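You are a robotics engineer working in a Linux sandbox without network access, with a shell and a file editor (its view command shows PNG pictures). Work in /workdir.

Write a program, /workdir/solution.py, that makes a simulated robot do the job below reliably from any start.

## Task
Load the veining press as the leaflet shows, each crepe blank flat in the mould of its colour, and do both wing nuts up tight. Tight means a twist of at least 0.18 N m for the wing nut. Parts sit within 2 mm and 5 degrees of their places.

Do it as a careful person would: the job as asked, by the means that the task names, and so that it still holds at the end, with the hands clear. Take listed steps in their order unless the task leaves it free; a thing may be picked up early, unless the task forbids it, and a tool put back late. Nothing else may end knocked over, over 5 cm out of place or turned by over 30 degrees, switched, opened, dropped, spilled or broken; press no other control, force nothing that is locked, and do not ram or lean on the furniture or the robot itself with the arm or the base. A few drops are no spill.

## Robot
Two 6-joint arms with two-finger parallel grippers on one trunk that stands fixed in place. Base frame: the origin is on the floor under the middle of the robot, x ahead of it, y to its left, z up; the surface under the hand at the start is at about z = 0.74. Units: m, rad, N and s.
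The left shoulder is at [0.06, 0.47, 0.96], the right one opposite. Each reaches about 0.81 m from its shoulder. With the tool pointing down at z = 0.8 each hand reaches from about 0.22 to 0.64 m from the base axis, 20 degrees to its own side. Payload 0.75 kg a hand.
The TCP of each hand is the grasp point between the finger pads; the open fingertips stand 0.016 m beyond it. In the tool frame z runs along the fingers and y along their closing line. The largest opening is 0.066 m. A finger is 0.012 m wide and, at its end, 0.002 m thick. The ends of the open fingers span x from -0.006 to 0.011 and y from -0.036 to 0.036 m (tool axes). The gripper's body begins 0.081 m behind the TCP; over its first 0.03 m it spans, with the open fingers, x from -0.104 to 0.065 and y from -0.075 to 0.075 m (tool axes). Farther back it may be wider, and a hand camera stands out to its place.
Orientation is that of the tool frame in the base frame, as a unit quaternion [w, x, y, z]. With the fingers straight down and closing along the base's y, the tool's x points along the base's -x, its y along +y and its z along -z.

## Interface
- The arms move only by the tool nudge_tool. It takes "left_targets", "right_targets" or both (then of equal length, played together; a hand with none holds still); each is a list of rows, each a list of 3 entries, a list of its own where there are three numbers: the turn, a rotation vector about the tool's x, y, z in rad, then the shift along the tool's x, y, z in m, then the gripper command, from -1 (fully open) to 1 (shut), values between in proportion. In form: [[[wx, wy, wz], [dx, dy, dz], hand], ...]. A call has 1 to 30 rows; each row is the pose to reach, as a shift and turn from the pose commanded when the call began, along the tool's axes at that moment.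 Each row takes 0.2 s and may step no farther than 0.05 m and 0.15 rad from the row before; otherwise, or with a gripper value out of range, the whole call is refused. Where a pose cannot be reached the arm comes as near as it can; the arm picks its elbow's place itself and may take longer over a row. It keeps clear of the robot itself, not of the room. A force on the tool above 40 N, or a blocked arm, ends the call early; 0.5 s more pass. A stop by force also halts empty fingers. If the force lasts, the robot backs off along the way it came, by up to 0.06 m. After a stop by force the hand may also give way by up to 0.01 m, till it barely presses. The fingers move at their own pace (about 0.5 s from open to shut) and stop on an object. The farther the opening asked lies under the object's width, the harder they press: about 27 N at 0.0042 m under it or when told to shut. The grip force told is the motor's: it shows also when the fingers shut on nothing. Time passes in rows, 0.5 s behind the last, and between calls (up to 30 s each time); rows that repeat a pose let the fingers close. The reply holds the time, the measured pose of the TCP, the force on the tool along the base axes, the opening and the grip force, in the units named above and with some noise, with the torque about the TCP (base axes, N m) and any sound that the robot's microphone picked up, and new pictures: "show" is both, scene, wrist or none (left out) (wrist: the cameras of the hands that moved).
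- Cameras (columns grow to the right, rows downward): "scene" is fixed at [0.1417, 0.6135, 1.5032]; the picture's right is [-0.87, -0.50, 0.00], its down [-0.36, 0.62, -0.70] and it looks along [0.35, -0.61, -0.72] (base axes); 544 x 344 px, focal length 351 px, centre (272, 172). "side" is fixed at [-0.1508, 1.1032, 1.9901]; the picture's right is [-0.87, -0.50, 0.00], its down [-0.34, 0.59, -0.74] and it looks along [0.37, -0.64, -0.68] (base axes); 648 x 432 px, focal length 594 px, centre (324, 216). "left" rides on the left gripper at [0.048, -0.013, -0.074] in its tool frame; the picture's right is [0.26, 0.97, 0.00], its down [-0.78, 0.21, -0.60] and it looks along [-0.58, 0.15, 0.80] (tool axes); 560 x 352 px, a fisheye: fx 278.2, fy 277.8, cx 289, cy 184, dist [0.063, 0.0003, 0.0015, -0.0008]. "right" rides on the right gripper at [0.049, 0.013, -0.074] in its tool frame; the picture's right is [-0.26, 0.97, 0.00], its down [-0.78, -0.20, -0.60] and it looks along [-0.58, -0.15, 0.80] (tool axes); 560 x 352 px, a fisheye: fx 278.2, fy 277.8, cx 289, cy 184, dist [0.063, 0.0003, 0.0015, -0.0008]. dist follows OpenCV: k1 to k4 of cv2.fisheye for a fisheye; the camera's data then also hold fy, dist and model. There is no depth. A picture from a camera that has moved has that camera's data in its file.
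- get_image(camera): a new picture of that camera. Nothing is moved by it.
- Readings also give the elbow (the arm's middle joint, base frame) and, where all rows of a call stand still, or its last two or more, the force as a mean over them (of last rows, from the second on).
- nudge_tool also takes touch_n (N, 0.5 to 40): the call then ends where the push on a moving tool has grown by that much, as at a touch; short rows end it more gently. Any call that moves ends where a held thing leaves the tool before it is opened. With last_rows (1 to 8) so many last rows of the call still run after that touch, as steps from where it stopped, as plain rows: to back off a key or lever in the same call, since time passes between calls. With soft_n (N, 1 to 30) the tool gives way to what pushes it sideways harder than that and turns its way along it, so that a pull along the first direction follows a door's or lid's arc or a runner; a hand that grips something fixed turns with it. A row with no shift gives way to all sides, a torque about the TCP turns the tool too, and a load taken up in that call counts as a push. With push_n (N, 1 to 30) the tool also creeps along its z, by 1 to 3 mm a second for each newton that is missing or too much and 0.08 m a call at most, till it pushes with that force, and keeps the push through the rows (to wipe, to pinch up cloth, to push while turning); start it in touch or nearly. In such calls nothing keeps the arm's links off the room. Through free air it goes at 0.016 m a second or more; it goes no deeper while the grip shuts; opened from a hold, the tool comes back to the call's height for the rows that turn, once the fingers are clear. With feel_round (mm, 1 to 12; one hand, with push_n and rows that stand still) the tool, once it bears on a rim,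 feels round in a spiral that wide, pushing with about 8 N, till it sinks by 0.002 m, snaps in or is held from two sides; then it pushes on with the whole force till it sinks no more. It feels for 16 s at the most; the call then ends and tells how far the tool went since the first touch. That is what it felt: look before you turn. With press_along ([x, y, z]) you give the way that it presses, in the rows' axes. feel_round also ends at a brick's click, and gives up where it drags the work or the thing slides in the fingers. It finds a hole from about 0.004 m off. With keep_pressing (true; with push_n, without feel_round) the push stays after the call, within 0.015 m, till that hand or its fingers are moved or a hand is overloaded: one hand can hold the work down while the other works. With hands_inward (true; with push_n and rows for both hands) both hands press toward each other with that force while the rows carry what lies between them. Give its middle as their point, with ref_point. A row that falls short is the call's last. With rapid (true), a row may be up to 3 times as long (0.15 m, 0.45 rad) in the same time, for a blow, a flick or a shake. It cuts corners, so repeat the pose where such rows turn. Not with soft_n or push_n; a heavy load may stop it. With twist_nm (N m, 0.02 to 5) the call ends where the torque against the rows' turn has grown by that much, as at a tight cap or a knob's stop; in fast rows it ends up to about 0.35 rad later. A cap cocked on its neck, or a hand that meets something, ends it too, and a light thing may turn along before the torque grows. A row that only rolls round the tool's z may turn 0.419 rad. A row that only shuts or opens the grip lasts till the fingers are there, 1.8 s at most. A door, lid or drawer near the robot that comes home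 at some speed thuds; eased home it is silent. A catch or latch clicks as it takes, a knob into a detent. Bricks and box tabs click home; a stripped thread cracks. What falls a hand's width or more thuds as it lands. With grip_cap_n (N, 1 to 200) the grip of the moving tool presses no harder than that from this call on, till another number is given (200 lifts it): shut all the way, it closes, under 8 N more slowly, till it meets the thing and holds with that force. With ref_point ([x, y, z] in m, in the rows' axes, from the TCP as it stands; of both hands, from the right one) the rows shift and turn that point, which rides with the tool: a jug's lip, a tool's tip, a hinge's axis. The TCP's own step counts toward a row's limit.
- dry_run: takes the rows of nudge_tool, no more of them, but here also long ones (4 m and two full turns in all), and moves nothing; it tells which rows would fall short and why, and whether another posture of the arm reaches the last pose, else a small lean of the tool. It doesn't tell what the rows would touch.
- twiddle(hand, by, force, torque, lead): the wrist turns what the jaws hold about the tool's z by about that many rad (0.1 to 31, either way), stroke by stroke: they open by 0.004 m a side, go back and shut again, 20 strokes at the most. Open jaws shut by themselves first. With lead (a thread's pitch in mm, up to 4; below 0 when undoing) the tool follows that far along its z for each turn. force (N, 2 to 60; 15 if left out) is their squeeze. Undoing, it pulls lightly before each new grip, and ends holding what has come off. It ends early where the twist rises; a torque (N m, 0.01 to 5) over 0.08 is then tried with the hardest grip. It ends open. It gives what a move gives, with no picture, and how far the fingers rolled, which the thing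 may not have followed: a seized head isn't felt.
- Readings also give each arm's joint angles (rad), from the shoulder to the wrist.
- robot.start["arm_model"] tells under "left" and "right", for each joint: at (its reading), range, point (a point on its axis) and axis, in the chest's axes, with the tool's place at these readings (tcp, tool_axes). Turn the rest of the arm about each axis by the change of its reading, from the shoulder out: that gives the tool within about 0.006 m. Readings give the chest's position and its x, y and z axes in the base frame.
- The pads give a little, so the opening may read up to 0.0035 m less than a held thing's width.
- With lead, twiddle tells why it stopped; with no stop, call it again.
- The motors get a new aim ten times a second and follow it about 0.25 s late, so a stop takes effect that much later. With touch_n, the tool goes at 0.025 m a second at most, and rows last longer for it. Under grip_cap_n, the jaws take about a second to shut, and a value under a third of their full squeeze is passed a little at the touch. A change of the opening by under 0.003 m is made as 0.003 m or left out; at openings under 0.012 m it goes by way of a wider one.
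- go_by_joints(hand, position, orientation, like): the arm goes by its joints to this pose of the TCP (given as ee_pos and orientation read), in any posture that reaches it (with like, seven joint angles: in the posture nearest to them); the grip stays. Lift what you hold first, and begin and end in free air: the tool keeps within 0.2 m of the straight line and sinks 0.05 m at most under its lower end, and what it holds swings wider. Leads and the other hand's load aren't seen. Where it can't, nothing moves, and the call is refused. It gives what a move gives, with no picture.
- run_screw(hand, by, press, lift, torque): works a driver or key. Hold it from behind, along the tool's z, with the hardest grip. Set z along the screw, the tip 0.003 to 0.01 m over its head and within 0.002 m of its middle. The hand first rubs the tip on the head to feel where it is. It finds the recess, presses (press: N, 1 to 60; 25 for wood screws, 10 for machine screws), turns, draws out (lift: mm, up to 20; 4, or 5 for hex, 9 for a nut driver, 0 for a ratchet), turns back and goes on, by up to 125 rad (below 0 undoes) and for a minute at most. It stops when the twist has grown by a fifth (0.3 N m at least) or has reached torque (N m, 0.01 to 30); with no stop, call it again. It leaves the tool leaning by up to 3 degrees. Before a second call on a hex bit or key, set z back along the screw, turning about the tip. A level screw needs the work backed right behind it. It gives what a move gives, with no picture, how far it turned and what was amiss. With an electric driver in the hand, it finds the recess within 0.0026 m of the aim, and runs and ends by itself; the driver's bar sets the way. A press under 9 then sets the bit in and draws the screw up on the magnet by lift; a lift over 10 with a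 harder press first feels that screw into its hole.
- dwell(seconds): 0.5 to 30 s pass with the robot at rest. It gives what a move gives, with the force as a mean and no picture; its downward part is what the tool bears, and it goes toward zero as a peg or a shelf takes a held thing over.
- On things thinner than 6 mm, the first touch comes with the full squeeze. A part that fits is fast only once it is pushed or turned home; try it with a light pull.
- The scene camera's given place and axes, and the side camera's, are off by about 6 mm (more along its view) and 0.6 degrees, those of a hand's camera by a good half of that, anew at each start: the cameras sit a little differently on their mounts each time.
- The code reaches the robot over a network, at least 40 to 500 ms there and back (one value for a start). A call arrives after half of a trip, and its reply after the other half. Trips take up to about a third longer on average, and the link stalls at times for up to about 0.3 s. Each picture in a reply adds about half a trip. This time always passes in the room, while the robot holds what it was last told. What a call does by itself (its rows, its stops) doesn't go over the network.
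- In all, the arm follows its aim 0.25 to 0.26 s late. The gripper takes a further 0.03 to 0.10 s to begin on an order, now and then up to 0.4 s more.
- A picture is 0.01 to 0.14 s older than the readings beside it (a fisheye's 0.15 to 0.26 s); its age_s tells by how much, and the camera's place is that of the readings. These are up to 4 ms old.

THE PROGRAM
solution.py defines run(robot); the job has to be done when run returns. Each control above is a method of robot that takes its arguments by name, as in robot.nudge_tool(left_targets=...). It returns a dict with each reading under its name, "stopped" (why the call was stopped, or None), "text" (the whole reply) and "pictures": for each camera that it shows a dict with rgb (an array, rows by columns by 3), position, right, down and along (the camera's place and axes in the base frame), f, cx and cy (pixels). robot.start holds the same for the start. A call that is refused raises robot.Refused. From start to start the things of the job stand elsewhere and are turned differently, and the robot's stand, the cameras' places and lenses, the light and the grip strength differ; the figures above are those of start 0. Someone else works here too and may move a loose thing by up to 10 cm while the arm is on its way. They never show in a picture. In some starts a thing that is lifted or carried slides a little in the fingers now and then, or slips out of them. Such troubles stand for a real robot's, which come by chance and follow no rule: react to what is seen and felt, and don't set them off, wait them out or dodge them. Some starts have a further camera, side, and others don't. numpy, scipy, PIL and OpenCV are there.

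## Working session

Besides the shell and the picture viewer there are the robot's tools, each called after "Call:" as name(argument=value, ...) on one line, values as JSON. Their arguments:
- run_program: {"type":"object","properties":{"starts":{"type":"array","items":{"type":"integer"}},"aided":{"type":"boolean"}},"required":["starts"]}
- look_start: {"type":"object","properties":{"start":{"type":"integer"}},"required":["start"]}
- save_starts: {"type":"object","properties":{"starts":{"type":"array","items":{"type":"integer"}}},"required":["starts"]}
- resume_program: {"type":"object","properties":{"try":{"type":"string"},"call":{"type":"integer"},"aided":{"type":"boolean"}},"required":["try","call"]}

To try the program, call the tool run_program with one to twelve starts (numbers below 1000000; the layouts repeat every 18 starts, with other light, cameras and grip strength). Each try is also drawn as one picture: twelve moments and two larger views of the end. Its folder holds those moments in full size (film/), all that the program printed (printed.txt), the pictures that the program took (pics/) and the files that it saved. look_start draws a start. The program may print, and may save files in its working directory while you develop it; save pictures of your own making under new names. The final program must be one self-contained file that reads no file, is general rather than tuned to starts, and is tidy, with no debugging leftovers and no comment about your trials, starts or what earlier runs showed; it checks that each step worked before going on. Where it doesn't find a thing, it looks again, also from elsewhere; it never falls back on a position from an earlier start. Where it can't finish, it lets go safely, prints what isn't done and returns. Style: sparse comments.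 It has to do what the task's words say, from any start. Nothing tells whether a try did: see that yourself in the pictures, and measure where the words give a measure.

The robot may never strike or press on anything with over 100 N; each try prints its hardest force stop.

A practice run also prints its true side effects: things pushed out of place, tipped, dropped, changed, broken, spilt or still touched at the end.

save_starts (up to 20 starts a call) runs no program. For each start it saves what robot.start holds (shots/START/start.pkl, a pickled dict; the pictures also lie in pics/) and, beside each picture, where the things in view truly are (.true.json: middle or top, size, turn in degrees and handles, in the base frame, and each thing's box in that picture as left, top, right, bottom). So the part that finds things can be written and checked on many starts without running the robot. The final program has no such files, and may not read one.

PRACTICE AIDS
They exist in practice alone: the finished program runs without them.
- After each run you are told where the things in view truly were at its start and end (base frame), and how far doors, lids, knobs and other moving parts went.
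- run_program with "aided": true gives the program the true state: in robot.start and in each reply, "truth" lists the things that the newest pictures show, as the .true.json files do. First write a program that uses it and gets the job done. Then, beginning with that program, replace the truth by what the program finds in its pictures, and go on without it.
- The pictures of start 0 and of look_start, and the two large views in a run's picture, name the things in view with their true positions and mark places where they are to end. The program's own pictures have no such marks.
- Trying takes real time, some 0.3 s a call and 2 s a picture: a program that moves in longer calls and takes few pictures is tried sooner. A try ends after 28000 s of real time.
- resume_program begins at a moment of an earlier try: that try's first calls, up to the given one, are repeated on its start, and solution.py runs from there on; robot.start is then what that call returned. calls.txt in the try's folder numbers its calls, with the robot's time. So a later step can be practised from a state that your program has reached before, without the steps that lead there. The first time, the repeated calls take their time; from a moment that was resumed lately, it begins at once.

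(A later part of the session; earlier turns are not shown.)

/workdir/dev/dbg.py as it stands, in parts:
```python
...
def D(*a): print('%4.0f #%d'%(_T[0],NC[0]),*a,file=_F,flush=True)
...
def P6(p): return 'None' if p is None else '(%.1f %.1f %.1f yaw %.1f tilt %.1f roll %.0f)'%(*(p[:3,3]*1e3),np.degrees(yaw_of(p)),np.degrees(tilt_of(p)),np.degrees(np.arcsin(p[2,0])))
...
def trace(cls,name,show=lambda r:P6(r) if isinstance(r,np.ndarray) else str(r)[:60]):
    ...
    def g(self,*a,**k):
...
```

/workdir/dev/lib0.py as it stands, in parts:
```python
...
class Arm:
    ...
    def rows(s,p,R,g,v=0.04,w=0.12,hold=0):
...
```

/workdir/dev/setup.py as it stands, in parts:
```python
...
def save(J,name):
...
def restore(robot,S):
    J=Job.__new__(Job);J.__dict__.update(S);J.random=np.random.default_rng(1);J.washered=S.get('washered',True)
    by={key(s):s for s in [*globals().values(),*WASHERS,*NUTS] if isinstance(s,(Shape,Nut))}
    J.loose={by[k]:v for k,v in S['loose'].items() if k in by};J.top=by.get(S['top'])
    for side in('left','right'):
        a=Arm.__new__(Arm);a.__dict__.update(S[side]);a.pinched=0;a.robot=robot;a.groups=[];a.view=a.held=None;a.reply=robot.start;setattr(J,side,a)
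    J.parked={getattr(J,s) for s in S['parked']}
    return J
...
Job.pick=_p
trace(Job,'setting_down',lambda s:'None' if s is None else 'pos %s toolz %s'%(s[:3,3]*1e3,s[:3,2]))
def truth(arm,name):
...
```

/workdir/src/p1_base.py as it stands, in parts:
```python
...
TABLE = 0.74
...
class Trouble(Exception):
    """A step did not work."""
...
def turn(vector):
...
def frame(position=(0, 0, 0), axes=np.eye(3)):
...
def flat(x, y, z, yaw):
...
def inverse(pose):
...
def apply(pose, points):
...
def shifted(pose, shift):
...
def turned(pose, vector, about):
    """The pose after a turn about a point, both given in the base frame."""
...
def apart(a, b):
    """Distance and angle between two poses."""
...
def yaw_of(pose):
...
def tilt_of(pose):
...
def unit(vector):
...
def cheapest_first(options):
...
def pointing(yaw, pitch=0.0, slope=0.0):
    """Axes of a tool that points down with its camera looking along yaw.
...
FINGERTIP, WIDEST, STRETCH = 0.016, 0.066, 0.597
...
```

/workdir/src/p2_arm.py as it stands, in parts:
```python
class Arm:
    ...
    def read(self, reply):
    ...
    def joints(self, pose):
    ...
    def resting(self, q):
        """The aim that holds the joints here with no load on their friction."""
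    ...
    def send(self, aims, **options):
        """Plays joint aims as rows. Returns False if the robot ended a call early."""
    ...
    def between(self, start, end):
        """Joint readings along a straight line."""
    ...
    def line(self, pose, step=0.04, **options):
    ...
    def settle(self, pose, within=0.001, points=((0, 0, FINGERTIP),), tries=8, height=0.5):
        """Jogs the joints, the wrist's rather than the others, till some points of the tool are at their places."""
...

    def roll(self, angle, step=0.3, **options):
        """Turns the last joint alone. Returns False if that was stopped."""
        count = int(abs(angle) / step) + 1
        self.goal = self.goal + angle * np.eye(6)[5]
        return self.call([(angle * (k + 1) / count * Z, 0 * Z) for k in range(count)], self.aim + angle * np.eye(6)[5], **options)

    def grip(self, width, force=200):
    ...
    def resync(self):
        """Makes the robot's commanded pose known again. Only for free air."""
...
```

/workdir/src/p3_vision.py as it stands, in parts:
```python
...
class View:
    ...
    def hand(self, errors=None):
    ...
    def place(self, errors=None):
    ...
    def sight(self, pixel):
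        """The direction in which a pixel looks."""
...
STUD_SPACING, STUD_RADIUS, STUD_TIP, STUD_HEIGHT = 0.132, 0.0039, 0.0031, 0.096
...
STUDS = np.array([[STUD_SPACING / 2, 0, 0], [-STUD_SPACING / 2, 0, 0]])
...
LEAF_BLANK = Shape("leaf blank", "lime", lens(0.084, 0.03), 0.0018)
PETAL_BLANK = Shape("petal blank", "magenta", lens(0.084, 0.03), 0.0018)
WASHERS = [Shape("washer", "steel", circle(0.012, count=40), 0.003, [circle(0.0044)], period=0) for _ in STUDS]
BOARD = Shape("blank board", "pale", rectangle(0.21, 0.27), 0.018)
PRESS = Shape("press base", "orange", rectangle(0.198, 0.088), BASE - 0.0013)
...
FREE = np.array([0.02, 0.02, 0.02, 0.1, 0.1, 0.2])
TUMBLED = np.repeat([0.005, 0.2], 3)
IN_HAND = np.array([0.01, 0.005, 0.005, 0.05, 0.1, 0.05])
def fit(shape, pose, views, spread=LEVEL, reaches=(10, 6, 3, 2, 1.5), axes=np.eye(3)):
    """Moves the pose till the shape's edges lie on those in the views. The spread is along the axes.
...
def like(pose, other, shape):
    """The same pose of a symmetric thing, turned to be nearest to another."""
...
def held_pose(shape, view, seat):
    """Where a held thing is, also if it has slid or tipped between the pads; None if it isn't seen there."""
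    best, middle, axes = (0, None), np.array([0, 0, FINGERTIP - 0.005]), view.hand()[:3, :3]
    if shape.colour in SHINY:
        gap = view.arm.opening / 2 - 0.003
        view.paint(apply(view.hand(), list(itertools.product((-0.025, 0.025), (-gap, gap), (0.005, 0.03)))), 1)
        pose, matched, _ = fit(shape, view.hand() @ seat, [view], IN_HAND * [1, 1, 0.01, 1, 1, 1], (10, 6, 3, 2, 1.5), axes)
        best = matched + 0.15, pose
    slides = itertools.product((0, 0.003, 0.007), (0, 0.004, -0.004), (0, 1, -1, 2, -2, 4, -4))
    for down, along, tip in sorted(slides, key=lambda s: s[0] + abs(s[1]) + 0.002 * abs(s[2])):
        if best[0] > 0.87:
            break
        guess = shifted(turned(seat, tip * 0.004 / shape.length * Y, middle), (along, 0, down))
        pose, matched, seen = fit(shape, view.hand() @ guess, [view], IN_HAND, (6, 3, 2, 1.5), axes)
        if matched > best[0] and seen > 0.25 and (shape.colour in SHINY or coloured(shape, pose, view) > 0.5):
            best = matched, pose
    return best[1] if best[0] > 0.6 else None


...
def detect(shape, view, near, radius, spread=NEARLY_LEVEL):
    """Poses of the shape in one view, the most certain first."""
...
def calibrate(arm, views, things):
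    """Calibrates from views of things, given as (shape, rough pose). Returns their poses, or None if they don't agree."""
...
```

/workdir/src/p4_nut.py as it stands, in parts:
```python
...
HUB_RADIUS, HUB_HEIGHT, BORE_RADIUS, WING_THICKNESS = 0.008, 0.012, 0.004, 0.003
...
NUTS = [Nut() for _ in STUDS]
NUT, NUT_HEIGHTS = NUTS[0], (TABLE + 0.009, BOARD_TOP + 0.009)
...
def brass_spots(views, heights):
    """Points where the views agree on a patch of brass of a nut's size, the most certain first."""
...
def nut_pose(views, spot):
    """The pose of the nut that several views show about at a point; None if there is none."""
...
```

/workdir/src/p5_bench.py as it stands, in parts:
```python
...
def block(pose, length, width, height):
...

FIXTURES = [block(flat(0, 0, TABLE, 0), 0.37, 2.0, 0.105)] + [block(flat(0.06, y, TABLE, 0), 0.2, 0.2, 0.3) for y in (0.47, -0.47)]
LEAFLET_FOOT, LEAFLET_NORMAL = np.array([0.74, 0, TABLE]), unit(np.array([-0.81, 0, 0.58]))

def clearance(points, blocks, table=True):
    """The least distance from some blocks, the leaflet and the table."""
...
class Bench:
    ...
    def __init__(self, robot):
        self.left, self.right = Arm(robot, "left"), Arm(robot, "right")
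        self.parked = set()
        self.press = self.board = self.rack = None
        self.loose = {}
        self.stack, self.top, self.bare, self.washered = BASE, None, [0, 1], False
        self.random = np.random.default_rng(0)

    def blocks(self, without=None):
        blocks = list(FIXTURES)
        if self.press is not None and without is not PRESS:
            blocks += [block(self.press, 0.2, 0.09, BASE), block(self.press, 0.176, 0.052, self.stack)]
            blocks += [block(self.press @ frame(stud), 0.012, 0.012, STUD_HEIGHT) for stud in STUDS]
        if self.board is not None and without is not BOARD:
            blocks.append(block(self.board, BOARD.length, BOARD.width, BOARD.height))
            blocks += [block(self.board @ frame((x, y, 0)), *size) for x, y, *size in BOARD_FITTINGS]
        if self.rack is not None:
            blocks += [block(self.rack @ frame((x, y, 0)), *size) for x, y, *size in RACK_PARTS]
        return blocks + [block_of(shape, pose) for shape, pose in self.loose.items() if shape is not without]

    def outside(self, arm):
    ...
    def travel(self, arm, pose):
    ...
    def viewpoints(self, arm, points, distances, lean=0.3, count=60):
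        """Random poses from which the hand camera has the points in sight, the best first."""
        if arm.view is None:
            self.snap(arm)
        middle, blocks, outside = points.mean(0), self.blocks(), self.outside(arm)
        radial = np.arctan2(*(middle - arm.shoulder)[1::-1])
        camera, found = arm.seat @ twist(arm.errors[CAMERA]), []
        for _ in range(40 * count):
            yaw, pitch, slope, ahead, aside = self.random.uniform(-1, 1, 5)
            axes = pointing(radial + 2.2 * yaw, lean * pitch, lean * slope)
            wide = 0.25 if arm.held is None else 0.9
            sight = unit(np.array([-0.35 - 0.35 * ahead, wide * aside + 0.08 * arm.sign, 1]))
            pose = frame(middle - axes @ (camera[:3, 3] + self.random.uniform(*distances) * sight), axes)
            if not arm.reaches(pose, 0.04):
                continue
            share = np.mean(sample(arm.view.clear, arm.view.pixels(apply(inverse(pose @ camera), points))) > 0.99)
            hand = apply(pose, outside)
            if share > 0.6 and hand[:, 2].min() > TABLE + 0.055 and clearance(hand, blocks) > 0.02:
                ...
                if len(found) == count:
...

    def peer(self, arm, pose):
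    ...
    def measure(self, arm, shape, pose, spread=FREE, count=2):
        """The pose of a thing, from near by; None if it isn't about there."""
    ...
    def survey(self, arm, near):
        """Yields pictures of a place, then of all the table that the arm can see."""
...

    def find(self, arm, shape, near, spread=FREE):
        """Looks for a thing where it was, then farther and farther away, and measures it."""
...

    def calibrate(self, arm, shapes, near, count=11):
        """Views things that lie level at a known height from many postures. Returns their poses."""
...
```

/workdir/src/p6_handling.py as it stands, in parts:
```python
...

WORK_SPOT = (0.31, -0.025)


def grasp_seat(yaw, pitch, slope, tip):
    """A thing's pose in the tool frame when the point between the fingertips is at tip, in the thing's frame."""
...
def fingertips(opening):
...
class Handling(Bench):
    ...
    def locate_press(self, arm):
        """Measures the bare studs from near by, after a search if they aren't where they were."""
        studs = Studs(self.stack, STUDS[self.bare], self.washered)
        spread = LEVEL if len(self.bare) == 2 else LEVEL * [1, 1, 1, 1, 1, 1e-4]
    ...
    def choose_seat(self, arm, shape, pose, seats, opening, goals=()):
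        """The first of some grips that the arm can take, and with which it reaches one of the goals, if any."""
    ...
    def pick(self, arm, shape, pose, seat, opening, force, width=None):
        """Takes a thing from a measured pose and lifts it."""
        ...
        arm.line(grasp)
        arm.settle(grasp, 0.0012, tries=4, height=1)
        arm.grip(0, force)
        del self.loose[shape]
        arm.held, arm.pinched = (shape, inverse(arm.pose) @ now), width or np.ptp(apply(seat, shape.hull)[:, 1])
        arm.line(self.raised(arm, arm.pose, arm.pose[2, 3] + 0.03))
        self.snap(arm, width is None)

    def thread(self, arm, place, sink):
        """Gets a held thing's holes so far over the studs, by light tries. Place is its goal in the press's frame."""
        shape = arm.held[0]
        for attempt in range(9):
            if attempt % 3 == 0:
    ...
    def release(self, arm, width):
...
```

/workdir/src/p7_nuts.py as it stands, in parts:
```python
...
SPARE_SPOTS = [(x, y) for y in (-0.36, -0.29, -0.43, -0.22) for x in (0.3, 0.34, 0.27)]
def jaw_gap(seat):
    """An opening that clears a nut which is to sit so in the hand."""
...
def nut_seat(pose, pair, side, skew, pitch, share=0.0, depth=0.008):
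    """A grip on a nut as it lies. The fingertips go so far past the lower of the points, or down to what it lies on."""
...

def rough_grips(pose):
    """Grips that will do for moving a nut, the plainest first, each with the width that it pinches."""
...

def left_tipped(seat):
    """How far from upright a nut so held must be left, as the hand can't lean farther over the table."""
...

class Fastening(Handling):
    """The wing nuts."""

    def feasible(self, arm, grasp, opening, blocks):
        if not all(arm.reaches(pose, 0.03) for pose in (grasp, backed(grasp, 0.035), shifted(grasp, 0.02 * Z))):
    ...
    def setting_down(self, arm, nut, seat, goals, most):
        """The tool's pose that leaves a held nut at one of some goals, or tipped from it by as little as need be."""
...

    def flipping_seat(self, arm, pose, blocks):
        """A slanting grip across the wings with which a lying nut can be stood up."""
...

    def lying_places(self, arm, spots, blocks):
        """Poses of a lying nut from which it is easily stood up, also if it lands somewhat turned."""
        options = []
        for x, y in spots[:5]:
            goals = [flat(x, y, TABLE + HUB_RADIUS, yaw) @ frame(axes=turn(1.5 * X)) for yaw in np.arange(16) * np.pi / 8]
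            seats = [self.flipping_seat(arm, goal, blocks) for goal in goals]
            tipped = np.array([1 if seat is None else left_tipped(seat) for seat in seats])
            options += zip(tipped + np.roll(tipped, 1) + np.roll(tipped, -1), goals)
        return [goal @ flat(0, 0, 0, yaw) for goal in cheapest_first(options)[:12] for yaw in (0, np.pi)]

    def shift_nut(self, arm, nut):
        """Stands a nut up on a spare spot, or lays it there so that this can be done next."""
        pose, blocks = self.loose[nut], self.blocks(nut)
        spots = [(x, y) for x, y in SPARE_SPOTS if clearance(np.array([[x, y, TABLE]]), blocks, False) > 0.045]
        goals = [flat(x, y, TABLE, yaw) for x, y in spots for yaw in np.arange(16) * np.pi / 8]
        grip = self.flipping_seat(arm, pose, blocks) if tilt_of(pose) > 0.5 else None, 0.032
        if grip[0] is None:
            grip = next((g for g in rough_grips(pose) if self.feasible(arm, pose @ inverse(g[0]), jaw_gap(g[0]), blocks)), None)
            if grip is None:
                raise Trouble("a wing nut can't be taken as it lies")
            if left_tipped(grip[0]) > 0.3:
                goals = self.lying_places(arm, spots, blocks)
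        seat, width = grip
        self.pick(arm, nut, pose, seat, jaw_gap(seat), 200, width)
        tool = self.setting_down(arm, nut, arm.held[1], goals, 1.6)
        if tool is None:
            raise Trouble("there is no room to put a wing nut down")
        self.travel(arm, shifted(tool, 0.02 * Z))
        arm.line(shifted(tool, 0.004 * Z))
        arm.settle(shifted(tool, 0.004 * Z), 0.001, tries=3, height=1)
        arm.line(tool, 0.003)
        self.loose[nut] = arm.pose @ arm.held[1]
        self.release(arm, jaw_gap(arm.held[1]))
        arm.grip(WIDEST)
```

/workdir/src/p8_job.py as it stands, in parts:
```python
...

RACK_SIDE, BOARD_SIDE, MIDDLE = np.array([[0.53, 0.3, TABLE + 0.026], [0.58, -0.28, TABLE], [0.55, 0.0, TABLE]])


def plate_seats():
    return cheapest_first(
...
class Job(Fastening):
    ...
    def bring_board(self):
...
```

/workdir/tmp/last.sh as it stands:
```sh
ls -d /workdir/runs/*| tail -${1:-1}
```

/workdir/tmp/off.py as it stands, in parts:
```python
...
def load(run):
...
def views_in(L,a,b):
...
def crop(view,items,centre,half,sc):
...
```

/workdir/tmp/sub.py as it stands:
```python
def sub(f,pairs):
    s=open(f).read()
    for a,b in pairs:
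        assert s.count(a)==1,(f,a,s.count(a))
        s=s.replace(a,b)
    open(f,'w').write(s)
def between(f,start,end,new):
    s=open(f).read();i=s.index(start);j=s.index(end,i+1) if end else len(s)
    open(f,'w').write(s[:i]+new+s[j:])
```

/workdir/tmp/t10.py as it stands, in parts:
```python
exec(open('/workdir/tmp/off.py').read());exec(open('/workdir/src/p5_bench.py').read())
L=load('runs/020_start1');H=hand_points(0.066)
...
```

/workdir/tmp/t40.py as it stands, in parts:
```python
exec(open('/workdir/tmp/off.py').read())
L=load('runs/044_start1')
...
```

```bash
cd /workdir && cp -r src tmp/src_ctx6a && cat > tmp/ed.py <<'E'
import sys;sys.path.insert(0,'/workdir/tmp')
from sub import *
sub('src/p2_arm.py',[("""    def roll(self, angle""","""    def relax(self):
        \"\"\"Stops pressing on what the tool touches.\"\"\"
        self.goal = self.q.copy()
        self.send([self.resting(self.q)])

    def roll(self, angle""")])
sub('src/p3_vision.py',[("""        pose, matched, _ = fit(shape, view.hand() @ seat, [view], IN_HAND * [1, 1, 0.01, 1, 1, 1], (10, 6, 3, 2, 1.5), axes)
""","""        tipping = 0.01 if shape in NUTS else 1
        spread = IN_HAND * [1, 1, 0.01, tipping, tipping, 1]
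        pose, matched, _ = fit(shape, view.hand() @ seat, [view], spread, (10, 6, 3, 2, 1.5), axes)
""")])
sub('src/p5_bench.py',[("""FIXTURES = [block(flat(0, 0, TABLE, 0), 0.37, 2.0, 0.105)] + [block(flat(0.06, y, TABLE, 0), 0.2, 0.2, 0.3) for y in (0.47, -0.47)]
""","""FIXTURES = ([block(flat(0, 0, TABLE, 0), 0.37, 2.0, 0.105)] + [block(flat(0.06, y, TABLE, 0), 0.2, 0.2, 0.3) for y in (0.47, -0.47)]
            + [block(flat(0.5, y, TABLE, 0), 1.0, 0.2, 1.0) for y in (0.78, -0.78)])
CLUTTER = [block(flat(0.6, y, TABLE, 0), 0.36, 0.3, 0.09) for y in (0.62, -0.62)]
"""),
("""        middle, blocks, outside = points.mean(0), self.blocks(), self.outside(arm)
""","""        middle, blocks, outside = points.mean(0), self.blocks() + CLUTTER, self.outside(arm)
"""),
("""            blocks += [block(self.press @ frame(stud), 0.012, 0.012, STUD_HEIGHT) for stud in STUDS]
""","""            blocks += [block(self.press @ frame(stud), *((0.012, 0.012, STUD_HEIGHT) if k in self.bare else (0.04, 0.04, 0.109)))
                       for k, stud in enumerate(STUDS)]
"""),
])
between('src/p5_bench.py',"    def find(self","    def calibrate(self","""    def sightings(self, shape, view, height, spread):
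        \"\"\"Rough poses of what may be a thing in a picture from farther off.\"\"\"
        if shape in NUTS:
            return [frame(spot - NUT.middle) for spot in brass_spots([view], NUT_HEIGHTS)]
        below = view.place() @ np.r_[0, -0.05, 0.27, 1]
        return detect(shape, view, np.r_[below[:2], height], 0.25, spread)

    def mistaken(self, shape, pose, reach=0.015):
        \"\"\"Whether a pose is off the work area, or that of the thing's twin.\"\"\"
        others = [p for s, p in self.loose.items() if s.name == shape.name and s is not shape]
        if self.press is not None:
            taken = self.washered if shape in WASHERS else [k for k in (0, 1) if k not in self.bare] if shape in NUTS else []
            others += [self.press @ frame(STUDS[k] + self.stack * Z) for k in taken]
        x, y, _ = pose[:3, 3]
        return not (0.17 < x < 0.76 and abs(y) < 0.6) or any(apart(pose, other)[0] < reach for other in others)

    def find(self, arm, shape, near, spread=FREE):
        \"\"\"Looks for a thing where it was, then farther and farther away, and measures it.\"\"\"
        tried = []
        for view in self.survey(arm, near):
            for guess in self.sightings(shape, view, near[2], spread):
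                if not self.mistaken(shape, guess, 0.025) and sum(apart(guess, other)[0] < 0.02 for other in tried) < 2:
                    tried.append(guess)
                    pose = self.measure(arm, shape, guess, spread)
                    if pose is not None and not self.mistaken(shape, pose):
                        return pose
        raise Trouble(f"the {shape.name} was not found")

    def locate(self, arm, shape, near):
        \"\"\"Measures a loose thing, after a search if it isn't where it was.\"\"\"
        pose = self.measure(arm, shape, self.loose[shape]) if shape in self.loose else None
        if pose is None or self.mistaken(shape, pose):
            pose = self.find(arm, shape, self.loose.pop(shape, frame(near))[:3, 3])
        self.loose[shape] = pose
        return pose

""")
sub('src/p5_bench.py',[("BASE, None, [0, 1], False","BASE, None, [0, 1], []")])
sub('src/p6_handling.py',[("self.washered)","len(self.washered) == 2)")])
sub('dev/setup.py',[("J.washered=S.get('washered',True)","J.washered={True:[0,1],False:[]}[S['washered']] if isinstance(S['washered'],bool) else S['washered']")])
E
python3 tmp/ed.py; grep -n "def nut_seat" -B3 -A3 src/p7_nuts.py | head -5
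```

```text
12-    return min(2 * abs(apply(seat, NUT.hull)[:, 1]).max() + 0.01, WIDEST)
13-
14-
15:def nut_seat(pose, pair, side, skew, pitch, share=0.0, depth=0.008):
16-    """A grip on a nut as it lies. The fingertips go so far past the lower of the points, or down to what it lies on."""
```

```bash
cd /workdir && cat > tmp/ed.py <<'E'
import sys;sys.path.insert(0,'/workdir/tmp')
from sub import *
sub('src/p6_handling.py',[("""        arm.settle(grasp, 0.0012, tries=4, height=1)
        arm.grip(0, force)
        del self.loose[shape]
        arm.held, arm.pinched = (shape, inverse(arm.pose) @ now), width or np.ptp(apply(seat, shape.hull)[:, 1])
""","""        arm.settle(grasp, 0.0012, tries=4, height=1)
        if clearance(apply(grasp, fingertips(opening)), self.blocks(shape)) < 0.001:
            arm.line(shifted(arm.pose, -0.002 * Z))
        arm.grip(0, force)
        arm.pinched = width or np.ptp(apply(seat, shape.hull)[:, 1])
        if arm.opening < arm.pinched - 0.004:
            self.release(arm, opening)
            raise Trouble(f"the fingers missed the {shape.name}")
        del self.loose[shape]
        arm.held = shape, inverse(arm.pose) @ now
""")])
between('src/p7_nuts.py',"def rough_grips","def left_tipped","")
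between('src/p7_nuts.py',"class Fastening","    def feasible",'''def nut_grips(pose):
    """Grips for moving a nut, each with its risk and the width that it pinches at least."""
    for pair, risk in ((SPAN, 0), (HUB, 0), (ENDS, 0.3), (SLANTS[0], 0.6), (SLANTS[1], 0.6)):
        start, end = apply(pose, pair)
        rise, width = abs(unit(end - start)[2]), 0.8 * np.linalg.norm((end - start)[:2])
        for skew, pitch, side, share, depth in itertools.product(
                (0, 0.15, -0.15, 0.3, -0.3, 0.45, -0.45), np.arange(-0.7, 0.95, 0.1), (1, -1), (0, 0.8), (0.008, 0.003)):
            if rise < 0.65 and (rise > 0.1 or not share):
                slant = abs(pitch) * (0.6 + 2 * rise * (1 - share)) + 0.6 * rise * (1 - share) + 2 * max(rise - 0.35, 0)
                yield risk + slant + 3 * abs(skew) - 20 * depth, nut_seat(pose, pair, side, skew, pitch, share, depth), width


HUB_SEATS = [grasp_seat(yaw, 0, 0, (0, 0, 0.003)) for yaw in (0, np.pi)]
HUB_GAP, TURNING_GAP, MOST_TIPPED = 0.03, 0.052, 0.55
THREAD_PITCH, THREAD_START, TIGHT = 0.00125, 0.0088, 0.4


class Fastening(Handling):
    """The wing nuts."""

''')
between('src/p7_nuts.py',"    def flipping_seat",None,'''    def lying_places(self, arm, spots, blocks):
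        """Poses of a lying nut from which it is easily stood up, also if it lands somewhat turned."""
        options = []
        for x, y in spots[:5]:
            goals = [flat(x, y, TABLE + HUB_RADIUS, yaw) @ frame(axes=turn(1.5 * X)) for yaw in np.arange(16) * np.pi / 8]
            seats = [min((nut_seat(goal, SPAN, side, 0, pitch) for side in (1, -1) for pitch in (-0.3, 0.3)), key=left_tipped) for goal in goals]
            hard = np.array([not self.feasible(arm, goal @ inverse(seat), jaw_gap(seat), blocks) for goal, seat in zip(goals, seats)], int)
            options += zip(sum(np.roll(hard, k) * (3 - abs(k)) for k in range(-2, 3)), goals)
        return [goal @ flat(0, 0, 0, yaw) for goal in cheapest_first(options)[:12] for yaw in (0, np.pi)]

    def shift_nut(self, arm, nut):
        """Stands a nut up on a spare spot, or lays it there so that this can be done next."""
        pose, blocks = self.loose[nut], self.blocks(nut)
        spots = [(x, y) for x, y in SPARE_SPOTS if clearance(np.array([[x, y, TABLE]]), blocks, False) > 0.045]
        grips = cheapest_first((risk + (max(left_tipped(seat) - 0.3, 0) * 1.5 if left_tipped(seat) < MOST_TIPPED else 0.9)
                                + self.random.uniform(0, 0.05), (seat, width)) for risk, seat, width in nut_grips(pose))
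        seat, width = next((g for g in grips if self.feasible(arm, pose @ inverse(g[0]), jaw_gap(g[0]), blocks)), (None, None))
        if seat is None:
            raise Trouble("a wing nut can't be taken as it lies")
        self.pick(arm, nut, pose, seat, jaw_gap(seat), 200, width)
        upright = [flat(x, y, TABLE, yaw) for x, y in spots for yaw in np.arange(16) * np.pi / 8]
        tool = self.setting_down(arm, nut, arm.held[1], upright, MOST_TIPPED + 0.1)
        if tool is None:
            tool = self.setting_down(arm, nut, arm.held[1], self.lying_places(arm, spots, blocks), 1.6)
        if tool is None:
            raise Trouble("there is no room to put a wing nut down")
        self.travel(arm, shifted(tool, 0.02 * Z))
        arm.line(shifted(tool, 0.004 * Z))
        arm.settle(shifted(tool, 0.004 * Z), 0.001, tries=3, height=1)
        arm.line(shifted(tool, -0.001 * Z), 0.003)
        self.loose[nut] = arm.pose @ arm.held[1]
        self.release(arm, jaw_gap(arm.held[1]))
        arm.grip(WIDEST)

    def stand_nut(self, arm, nut):
        """Gets a nut upright to where it can be taken from straight above. Returns its pose and the grip."""
        for _ in range(5):
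            pose = self.locate(arm, nut, BOARD_SIDE)
            level = flat(*pose[:3, 3], yaw_of(pose))
            seats = sorted(HUB_SEATS, key=lambda seat: abs(arm.joints(level @ inverse(seat))[5]))
            seat = self.choose_seat(arm, nut, level, seats, HUB_GAP) if tilt_of(pose) < 0.12 else None
            if seat is not None:
                return level, seat
            self.shift_nut(arm, nut)
        raise Trouble("a wing nut would not stand")
''')
sub('src/p8_job.py',[("RACK_SIDE, BOARD_SIDE, MIDDLE = np.array([[0.53, 0.3, TABLE + 0.026], [0.58, -0.28, TABLE], [0.55, 0.0, TABLE]])\n\n\n","")])
sub('src/p6_handling.py',[("WORK_SPOT = (0.31, -0.025)\n","WORK_SPOT = (0.31, -0.025)\nRACK_SIDE, BOARD_SIDE, MIDDLE = np.array([[0.53, 0.3, TABLE + 0.026], [0.58, -0.28, TABLE], [0.55, 0.0, TABLE]])\n")])
sub('dev/setup.py',[("trace(Job,'setting_down'","_sd=Job.setting_down\ndef _s(self,arm,nut,seat,*a):\n    t=_sd(self,arm,nut,seat,*a);D('setting_down',t if t is None else 'nut %s toolz %s'%(P6(t@seat),t[:3,2]));return t\nJob.setting_down=_s\n#")])
E
python3 tmp/ed.py
cat > dev/e33.py <<'E'

@guarded
def run(robot):
    J=Job(robot);arm=J.right
    for a in(J.left,J.right): a.resync()
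    J.peer(arm,frame((0.36,-0.28,1.0),pointing(0)))
    J.calibrate(arm,[BOARD],BOARD_SIDE);J.press,=J.calibrate(arm,[PRESS],MIDDLE,7)
    J.board=like(arm.groups[0][0],flat(0,0,0,-np.pi/2),BOARD)
    J.loose[LEAF_BLANK]=J.board@frame((0,0.1,0.026));J.loose[PETAL_BLANK]=J.board@frame((0,0.035,0.026))
    for w,x in zip(WASHERS,(-0.06,0.06)): J.loose[w]=J.board@frame((x,-0.1,0.026))
    for n in NUTS: J.locate(arm,n,BOARD_SIDE)
    J.bring_board();save(J,'s1')
    for n in NUTS:
        for k in range(3):
            try: p,s=J.stand_nut(arm,n);D('STOOD',P6(p),truth(arm,'nut'));break
            except Trouble as e:
                D('TROUBLE',e);arm.held=None;arm.grip(WIDEST)
E
./build.sh dev/dbg.py dev/setup.py dev/e33.py
```

```text
(no output)
```

Call:
run_program(starts=[3,7], aided=true)

```text
start 3: the program ran to its end; ended at 600 s after 296 calls; force stops 0; side effects: none; picture: runs/049_start3/film.png
truly, at the start (base frame, m): veining press base middle [0.501, -0.02, 0.788], turned -9.0 degrees; leaf mould middle [0.571, 0.293, 0.773], turned -73.0 degrees; wired leaf blank middle [0.687, -0.331, 0.767], turned -92.0 degrees; petal mould middle [0.426, 0.248, 0.773], turned -73.0 degrees; wired petal blank middle [0.622, -0.329, 0.767], turned -92.0 degrees; cover mould middle [0.644, 0.316, 0.773], turned -73.0 degrees; pressure plate middle [0.499, 0.27, 0.773], turned -73.0 degrees; thick washer middle [0.489, -0.265, 0.767], turned -92.0 degrees; thick washer middle [0.486, -0.385, 0.767], turned -92.0 degrees; wing nut middle [0.619, -0.454, 0.748], turned 7.0 degrees; wing nut middle [0.556, -0.352, 0.766], turned -143.0 degrees; blank board middle [0.587, -0.328, 0.755], turned -92.0 degrees; blue linen napkin middle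 [0.527, -0.61, 0.76], its own corners [[0.514, -0.612, 0.741], [0.455, -0.666, 0.741], [0.544, -0.642, 0.787], [0.643, -0.587, 0.741]], 16% lying open; mould board middle [0.535, 0.282, 0.753], turned -73.0 degrees
truly, at the end (base frame, m): veining press base middle [0.501, -0.02, 0.788], turned -9.0 degrees; leaf mould middle [0.571, 0.293, 0.773], turned -73.0 degrees; wired leaf blank middle [0.634, -0.351, 0.767], turned -95.0 degrees; petal mould middle [0.426, 0.248, 0.773], turned -73.0 degrees; wired petal blank middle [0.57, -0.345, 0.767], turned -95.0 degrees; cover mould middle [0.644, 0.316, 0.773], turned -73.0 degrees; pressure plate middle [0.499, 0.27, 0.773], turned -73.0 degrees; thick washer middle [0.441, -0.273, 0.767], turned -95.0 degrees; thick washer middle [0.43, -0.393, 0.767], turned -95.0 degrees; wing nut middle [0.301, -0.368, 0.75], turned -1.0 degrees; wing nut middle [0.338, -0.283, 0.75], turned -72.0 degrees; blank board middle [0.535, -0.342, 0.755], turned -95.0 degrees; mould board middle [0.535, 0.282, 0.753], turned -73.0 degrees; blue linen napkin middle [0.527, -0.61, 0.76], its own corners [[0.514, -0.612, 0.741], [0.455, -0.666, 0.741], [0.544, -0.642, 0.787], [0.643, -0.587, 0.741]], 16% lying open; yellow t-shirt middle [0.568, 0.568, 0.775], its own corners (two of the hem, then the upper outer ends) [[0.628, 0.593, 0.741], [0.578, 0.546, 0.741], [0.464, 0.58, 0.742], [0.544, 0.608, 0.741]], the middle of its top edge [0.553, 0.589, 0.817], 17% lying open

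start 7: the program ran to its end; ended at 520 s after 250 calls; force stops 0; side effects: none; picture: runs/049_start7/film.png
truly, at the start (base frame, m): veining press base middle [0.591, 0.035, 0.788], turned -55.0 degrees; leaf mould middle [0.567, 0.282, 0.773], turned -84.0 degrees; wired leaf blank middle [0.691, -0.347, 0.767], turned -90.0 degrees; petal mould middle [0.416, 0.266, 0.773], turned -84.0 degrees; wired petal blank middle [0.626, -0.347, 0.767], turned -90.0 degrees; cover mould middle [0.643, 0.29, 0.773], turned -84.0 degrees; pressure plate middle [0.492, 0.274, 0.773], turned -84.0 degrees; thick washer middle [0.491, -0.287, 0.767], turned -90.0 degrees; thick washer middle [0.491, -0.407, 0.767], turned -90.0 degrees; wing nut middle [0.608, -0.166, 0.748], turned -178.0 degrees; wing nut middle [0.511, -0.357, 0.766], turned 68.0 degrees; blank board middle [0.591, -0.347, 0.755], turned -90.0 degrees; mould board middle [0.529, 0.278, 0.753], turned -84.0 degrees; blue linen napkin middle [0.527, -0.61, 0.76], its own corners [[0.514, -0.612, 0.741], [0.455, -0.666, 0.741], [0.544, -0.642, 0.787], [0.643, -0.587, 0.741]], 16% lying open
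truly, at the end (base frame, m): veining press base middle [0.591, 0.035, 0.788], turned -55.0 degrees; leaf mould middle [0.567, 0.282, 0.773], turned -84.0 degrees; wired leaf blank middle [0.643, -0.371, 0.767], turned -96.0 degrees; petal mould middle [0.416, 0.266, 0.773], turned -84.0 degrees; wired petal blank middle [0.578, -0.365, 0.767], turned -96.0 degrees; cover mould middle [0.643, 0.29, 0.773], turned -84.0 degrees; pressure plate middle [0.492, 0.274, 0.773], turned -84.0 degrees; thick washer middle [0.45, -0.292, 0.767], turned -96.0 degrees; thick washer middle [0.438, -0.411, 0.767], turned -96.0 degrees; wing nut middle [0.339, -0.286, 0.75], turned 93.0 degrees; wing nut middle [0.302, -0.356, 0.75], turned -18.0 degrees; blank board middle [0.543, -0.361, 0.755], turned -96.0 degrees; mould board middle [0.529, 0.278, 0.753], turned -84.0 degrees; yellow t-shirt middle [0.568, 0.568, 0.775], its own corners (two of the hem, then the upper outer ends) [[0.628, 0.593, 0.741], [0.578, 0.546, 0.741], [0.464, 0.58, 0.742], [0.544, 0.608, 0.741]], the middle of its top edge [0.553, 0.589, 0.817], 17% lying open; blue linen napkin middle [0.527, -0.61, 0.76], its own corners [[0.514, -0.612, 0.741], [0.455, -0.666, 0.741], [0.544, -0.642, 0.787], [0.643, -0.587, 0.741]], 16% lying open
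```

```bash
cd /workdir; for r in $(sh tmp/last.sh 2); do echo $r; cat $r/dbg.txt | cut -c1-220; done
```

```text
/workdir/runs/049_start3
  65 #32 calibrate right ['(584.5 -311.1 740.0 yaw 89.9 tilt 0.0 roll 0)'] typ 0.98 [  0.01  -0.41   1.55  84.67  -7.93 -14.84] [ 0.78  5.51 -0.59]
 105 #49 calibrate right ['(489.9 -4.8 740.0 yaw 172.7 tilt 0.0 roll 0)'] typ 0.84 [ -0.04   1.18   1.18  84.85  -7.97 -12.79] [ 1.59  3.5  -0.71]
 124 #57 measure right wing nut -> (614.6 -428.6 755.2 yaw 11.5 tilt 115.8 roll 23)
 124 #57 find right wing nut -> (614.6 -428.6 755.2 yaw 11.5 tilt 115.8 roll 23)
 141 #65 measure right wing nut -> None
 161 #73 measure right wing nut -> None
 174 #79 measure right wing nut -> (560.4 -344.3 766.4 yaw 39.3 tilt 89.8 roll 1)
 174 #79 find right wing nut -> (560.4 -344.3 766.4 yaw 39.3 tilt 89.8 roll 1)
 200 #93 measure right blank board -> (531.7 -327.1 740.0 yaw -93.7 tilt 0.0 roll 0)
 200 #93 SAVED s1 at call 93
 214 #99 measure right wing nut -> (609.3 -438.8 749.4 yaw -170.3 tilt 90.0 roll -20)
 214 #99 pick wing nut at (609.3 -438.8 749.4 yaw -170.3 tilt 90.0 roll -20) toolz [ 0.19  0.43 -0.88] tooly [0.95 0.16 0.28] seat [10.19  0.25 19.38] (np.float64(0.04934029032240272), 200, np.float64(0.02907695260566817
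 237 #112 TROUBLE the fingers missed the wing nut
 254 #121 measure right wing nut -> None
 275 #130 measure right wing nut -> None
 294 #137 measure right wing nut -> (611.8 -444.8 751.2 yaw 40.4 tilt 98.5 roll 17)
 294 #137 find right wing nut -> (611.8 -444.8 751.2 yaw 40.4 tilt 98.5 roll 17)
 294 #137 pick wing nut at (611.8 -444.8 751.2 yaw 40.4 tilt 98.5 roll 17) toolz [ 0.07  0.65 -0.76] tooly [0.99 0.03 0.11] seat [  1.12 -10.69  15.82] (np.float64(0.04543346350050919), 200, np.float64(0.0267084062488614
 314 #146 TROUBLE the fingers missed the wing nut
 332 #155 measure right wing nut -> None
 346 #163 measure right wing nut -> (504.1 -359.8 766.4 yaw -144.7 tilt 91.1 roll -18)
 358 #169 measure right wing nut -> None
 374 #178 measure right wing nut -> None
 374 #178 measure right wing nut -> None
 401 #188 measure right wing nut -> (653.7 -489.7 740.3 yaw -86.2 tilt 1.5 roll -1)
 401 #188 find right wing nut -> (653.7 -489.7 740.3 yaw -86.2 tilt 1.5 roll -1)
 401 #188 choose_seat right wing nut -> None
 401 #188 pick wing nut at (653.7 -489.7 740.3 yaw -86.2 tilt 1.5 roll -1) toolz [ 0.1   0.01 -1.  ] tooly [-0.07  1.   -0.  ] seat [ 2.05  0.35 22.66] (np.float64(0.04878965047272393), 200, np.float64(0.0310312593521780
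 416 #198    held wing nut m 0.76 moved [-1.22 -1.29  1.96  2.35  1.43  0.84]
 416 #198    picked open 37.6 vs plan [-1.98 -0.9   2.8   1.82  0.98  0.83]
 416 #198 setting_down nut (300.0 -360.0 740.0 yaw -0.0 tilt 0.0 roll -0) toolz [-0.01  0.13 -0.99]
 446 #212 measure right wing nut -> (299.2 -359.5 740.6 yaw -179.3 tilt 0.9 roll -1)
 446 #212 choose_seat right wing nut -> pos [ 0.  0. 19.] toolz [ 0.  0. -1.] tooly [-0. -1.  0.]
 446 #212 STOOD (299.2 -359.5 740.6 yaw -179.3 tilt 0.0 roll 0) [([0.301, -0.368, 0.75], -1.0, 0), ([0.5, -0.366, 0.766], -146.0, 90)]
 460 #218 measure right wing nut -> (504.1 -359.7 764.0 yaw -145.2 tilt 84.2 roll -18)
 460 #218 pick wing nut at (504.1 -359.7 764.0 yaw -145.2 tilt 84.2 roll -18) toolz [ 0.6   0.05 -0.8 ] tooly [-0.25 -0.94 -0.24] seat [ 1.13 10.45 16.02] (np.float64(0.04524608966406474), 200, np.float64(0.0257208167127
 482 #232    held wing nut m 0.66 moved [ -2.09   0.79  -1.95  -4.52 -14.9    6.65]
 482 #232    picked open 30.0 vs plan [ -4.11   1.36  -2.04  -5.14 -15.27   6.77]
 482 #232 setting_down nut (301.2 -288.1 751.8 yaw -0.8 tilt 14.3 roll 8) toolz [-0.39 -0.61 -0.69]
 515 #246 measure right wing nut -> (301.3 -297.8 753.3 yaw -35.4 tilt 123.4 roll 1)
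 515 #246 pick wing nut at (301.3 -297.8 753.3 yaw -35.4 tilt 123.4 roll 1) toolz [ 0. -0. -1.] tooly [-0.81  0.58  0.  ] seat [-12.27   0.17   2.31] (np.float64(0.04882675621271702), 200, np.float64(0.031032960511063214
 534 #259    held wing nut m 0.74 moved [-1.71  0.54  0.01 -0.   -0.    1.74]
 534 #259    picked open 37.6 vs plan [ 0.05 -0.76  2.3  -0.41  0.13  1.72]
 534 #259 setting_down None
 534 #259 setting_down nut (340.0 -290.0 747.9 yaw 22.5 tilt 85.9 roll -0) toolz [ 0.22 -0.57 -0.8 ]
 564 #274 measure right wing nut -> (341.4 -289.3 747.8 yaw 20.3 tilt 89.1 roll -17)
 564 #274 pick wing nut at (341.4 -289.3 747.8 yaw 20.3 tilt 89.1 roll -17) toolz [-0.13  0.37 -0.92] tooly [ 0.94  0.35 -0.  ] seat [12.24 -0.07 14.53] (np.float64(0.047391282652193424), 200, np.float64(0.02962594006383
 585 #288 TROUBLE the fingers missed the wing nut
 600 #296 measure right wing nut -> (334.6 -272.9 740.0 yaw 108.7 tilt 1.7 roll -1)
 600 #296 choose_seat right wing nut -> pos [ 0.  0. 19.] toolz [ 0.  0. -1.] tooly [0. 1. 0.]
 600 #296 STOOD (334.6 -272.9 740.0 yaw 108.7 tilt 0.0 roll 0) [([0.301, -0.368, 0.75], -1.0, 0), ([0.338, -0.283, 0.75], -72.0, 0)]
 600 #296 cpu 39
/workdir/runs/049_start7
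  70 #31 calibrate right ['(588.0 -347.3 740.0 yaw 89.8 tilt 0.0 roll 0)'] typ 0.99 [  0.    -7.9   10.42   0.78   6.14 -10.66] [ 1.84 -0.18  4.83]
 114 #48 calibrate right ['(587.5 35.3 740.0 yaw 124.5 tilt 0.0 roll 0)'] typ 0.83 [  0.    -6.23   9.7    0.71   6.29 -11.52] [ 1.61 -0.51  3.53]
 135 #56 measure right wing nut -> (498.1 -353.4 766.6 yaw 68.9 tilt 89.9 roll 0)
 135 #56 find right wing nut -> (498.1 -353.4 766.6 yaw 68.9 tilt 89.9 roll 0)
 155 #66 measure right wing nut -> (498.5 -353.2 766.2 yaw -112.0 tilt 89.6 roll 0)
 171 #73 measure right wing nut -> (605.2 -176.9 747.8 yaw -177.6 tilt 90.1 roll 2)
 171 #73 find right wing nut -> (605.2 -176.9 747.8 yaw -177.6 tilt 90.1 roll 2)
 201 #87 measure right blank board -> (540.1 -361.0 740.0 yaw -95.7 tilt 0.0 roll 0)
 201 #87 SAVED s1 at call 87
 216 #93 measure right wing nut -> (451.5 -355.8 765.9 yaw -117.1 tilt 89.1 roll 18)
 216 #93 pick wing nut at (451.5 -355.8 765.9 yaw -117.1 tilt 89.1 roll 18) toolz [-0.35  0.18 -0.92] tooly [0.46 0.89 0.  ] seat [12.24 -0.08 14.53] (np.float64(0.047304994372934644), 200, np.float64(0.02953283616182372
 241 #108 TROUBLE the fingers missed the wing nut
 259 #117 measure right wing nut -> (463.7 -367.9 771.2 yaw 88.5 tilt 121.9 roll -0)
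 259 #117 pick wing nut at (463.7 -367.9 771.2 yaw 88.5 tilt 121.9 roll -0) toolz [ 0. -0. -1.] tooly [0.03 1.   0.  ] seat [12.48  0.01  3.12] (np.float64(0.048798212135232166), 200, np.float64(0.031039983200497192))
 280 #128    picked open 37.4 vs plan [-0.24 -0.21  0.17  0.15 -0.04  0.25]
 280 #128 setting_down None
 280 #128 setting_down nut (340.0 -360.0 747.9 yaw 22.5 tilt 85.9 roll -0) toolz [ 0.23 -0.54 -0.81]
 310 #143 measure right wing nut -> (341.4 -359.1 748.0 yaw 19.9 tilt 87.0 roll -18)
 310 #143 pick wing nut at (341.4 -359.1 748.0 yaw 19.9 tilt 87.0 roll -18) toolz [-0.1   0.28 -0.96] tooly [ 0.94  0.34 -0.  ] seat [12.56 -0.24 12.9 ] (np.float64(0.04737037946012054), 200, np.float64(0.029593051081595
 335 #159    held wing nut m 0.77 moved [-1.36  0.69  1.77 -3.55 -3.84 -3.9 ]
 335 #159    picked open 37.2 vs plan [-0.28 -1.23  3.77 -2.88 -4.12 -3.64]
 335 #159 setting_down nut (300.2 -358.2 741.6 yaw -22.2 tilt 11.5 roll -3) toolz [-0.11 -0.8  -0.59]
 370 #175 measure right wing nut -> (299.1 -355.9 740.1 yaw 161.5 tilt 0.7 roll -1)
 370 #175 choose_seat right wing nut -> pos [ 0.  0. 19.] toolz [ 0.  0. -1.] tooly [-0. -1.  0.]
 370 #175 STOOD (299.1 -355.9 740.1 yaw 161.5 tilt 0.0 roll 0) [([0.608, -0.166, 0.748], -178.0, 90), ([0.302, -0.356, 0.75], -18.0, 0)]
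 389 #183 measure right wing nut -> (605.7 -176.7 746.9 yaw -178.2 tilt 84.4 roll -6)
 389 #183 pick wing nut at (605.7 -176.7 746.9 yaw -178.2 tilt 84.4 roll -6) toolz [ 0.08  0.2  -0.98] tooly [-1.   -0.03 -0.09] seat [16.54 -0.22 11.86] (np.float64(0.049128745818844924), 200, np.float64(0.0308627848232
 400 #186 TROUBLE the right arm does not reach
 418 #195 measure right wing nut -> (604.8 -176.7 749.5 yaw 0.7 tilt 95.8 roll -1)
 418 #195 pick wing nut at (604.8 -176.7 749.5 yaw 0.7 tilt 95.8 roll -1) toolz [-0.01  0.48 -0.88] tooly [-1.   -0.01 -0.  ] seat [13.16 -0.03  1.24] (np.float64(0.04883317674624593), 200, np.float64(0.03103318260207501
 450 #215    held wing nut m 0.87 moved [-0.43 -2.13  3.68  1.46 -4.21 -0.62]
 450 #215    picked open 37.4 vs plan [-1.52 -0.54  6.1   0.81 -3.97 -1.05]
 450 #215 setting_down None
 450 #215 setting_down nut (340.0 -290.0 747.9 yaw -157.5 tilt 85.9 roll 0) toolz [ 0.21 -0.53 -0.82]
 486 #231 measure right wing nut -> (335.7 -289.6 748.0 yaw 21.5 tilt 89.9 roll 18)
 486 #231 pick wing nut at (335.7 -289.6 748.0 yaw 21.5 tilt 89.9 roll 18) toolz [-0.14  0.36 -0.92] tooly [0.93 0.37 0.  ] seat [12.24  0.01 14.52] (np.float64(0.047578514600114946), 200, np.float64(0.029577467989692137
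 501 #240 TROUBLE the fingers missed the wing nut
 520 #250 measure right wing nut -> (335.8 -286.0 740.7 yaw -87.0 tilt 1.4 roll 1)
 520 #250 choose_seat right wing nut -> pos [ 0.  0. 19.] toolz [ 0.  0. -1.] tooly [-0. -1.  0.]
 520 #250 STOOD (335.8 -286.0 740.7 yaw -87.0 tilt 0.0 roll 0) [([0.339, -0.286, 0.75], 93.0, 0), ([0.302, -0.356, 0.75], -18.0, 0)]
 520 #250 cpu 27
```

```bash
cd /workdir && cat > tmp/t42.py <<'E'
exec(open('/workdir/tmp/off.py').read())
L=load(sys.argv[1]);rows=[]
for n in map(int,sys.argv[2:]):
    V=views_in(L,n-7,n)[-3:]
    e=np.array([v.place()[:3,3] for v in V]);S=brass_spots(V,NUT_HEIGHTS)
    d=np.array([v.sight(np.array([289.,150])) for v in V]);A=np.eye(3)-d[:,:,None]*d[:,None];c=np.linalg.solve(A.sum(0),np.einsum('kij,kj->i',A,e))
    S=sorted(S,key=lambda s:np.linalg.norm(s-c));t=time.time()
    p=nut_pose(V,S[0]) if S else None
    print(n,[v.n for v in V],'c',c*1e3,'spots',[(s*1e3).round() for s in S],None if p is None else (p[:3,3]*1e3,np.degrees(tilt_of(p)).round(),fit(NUT,p,V,TUMBLED,(1.5,))[1:]),'%.1fs'%(time.time()-t))
    rows.append(np.hstack([crop(v,[] if p is None else [(NUT,p)],S[0] if S and np.linalg.norm(S[0]-c)<0.07 else c,60,2) for v in V]))
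rows+=[0*rows[0]]*(len(rows)%2)
cv2.imwrite('tmp/a.png',np.vstack([np.hstack(rows[k:k+2]) for k in range(0,len(rows),2)]))
E
python3 tmp/t42.py runs/049_start3 57 65 73 121 130 137 155 218
```

```text
57 [53, 55, 57] c [ 611.23 -403.73  788.05] spots [array([ 620., -437.,  747.]), array([ 555., -343.,  772.]), array([ 673., -332.,  766.]), array([ 694., -286.,  764.])] (array([ 614.57, -428.6 ,  755.22]), np.float64(116.0), (np.float64(0.63), np.float64(0.8021390374331551))) 1.0s
65 [61, 63, 65] c [481.28 -60.47 716.08] spots [] None 0.0s
73 [67, 70, 73] c [ 724.02 -323.27  795.09] spots [] None 0.0s
121 [117, 119, 121] c [ 592.63 -413.98  809.88] spots [array([ 617., -450.,  761.]), array([ 639., -304.,  770.])] None 1.1s
130 [126, 128, 130] c [500.35 -77.64 797.22] spots [array([526., -55., 754.]), array([452., -43., 748.])] None 1.1s
137 [132, 135, 137] c [ 598.1  -424.37  803.4 ] spots [array([ 619., -452.,  750.])] (array([ 611.77, -444.84,  751.39]), np.float64(99.0), (np.float64(0.5578034682080925), np.float64(0.9558011049723757))) 1.1s
155 [151, 153, 155] c [ 597.75 -425.37  811.64] spots [array([ 654., -488.,  749.]), array([ 513., -356.,  780.]), array([ 649., -308.,  753.])] (array([ 653.77, -489.65,  740.27]), np.float64(1.0), (np.float64(0.8652173913043478), np.float64(0.5707196029776674))) 0.4s
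218 [214, 216, 218] c [ 511.86 -344.48  797.33] spots [array([ 498., -352.,  765.]), array([ 661., -302.,  750.])] (array([ 504.18, -359.7 ,  764.1 ]), np.float64(85.0), (np.float64(0.7400611620795107), np.float64(1.0))) 1.0s
```

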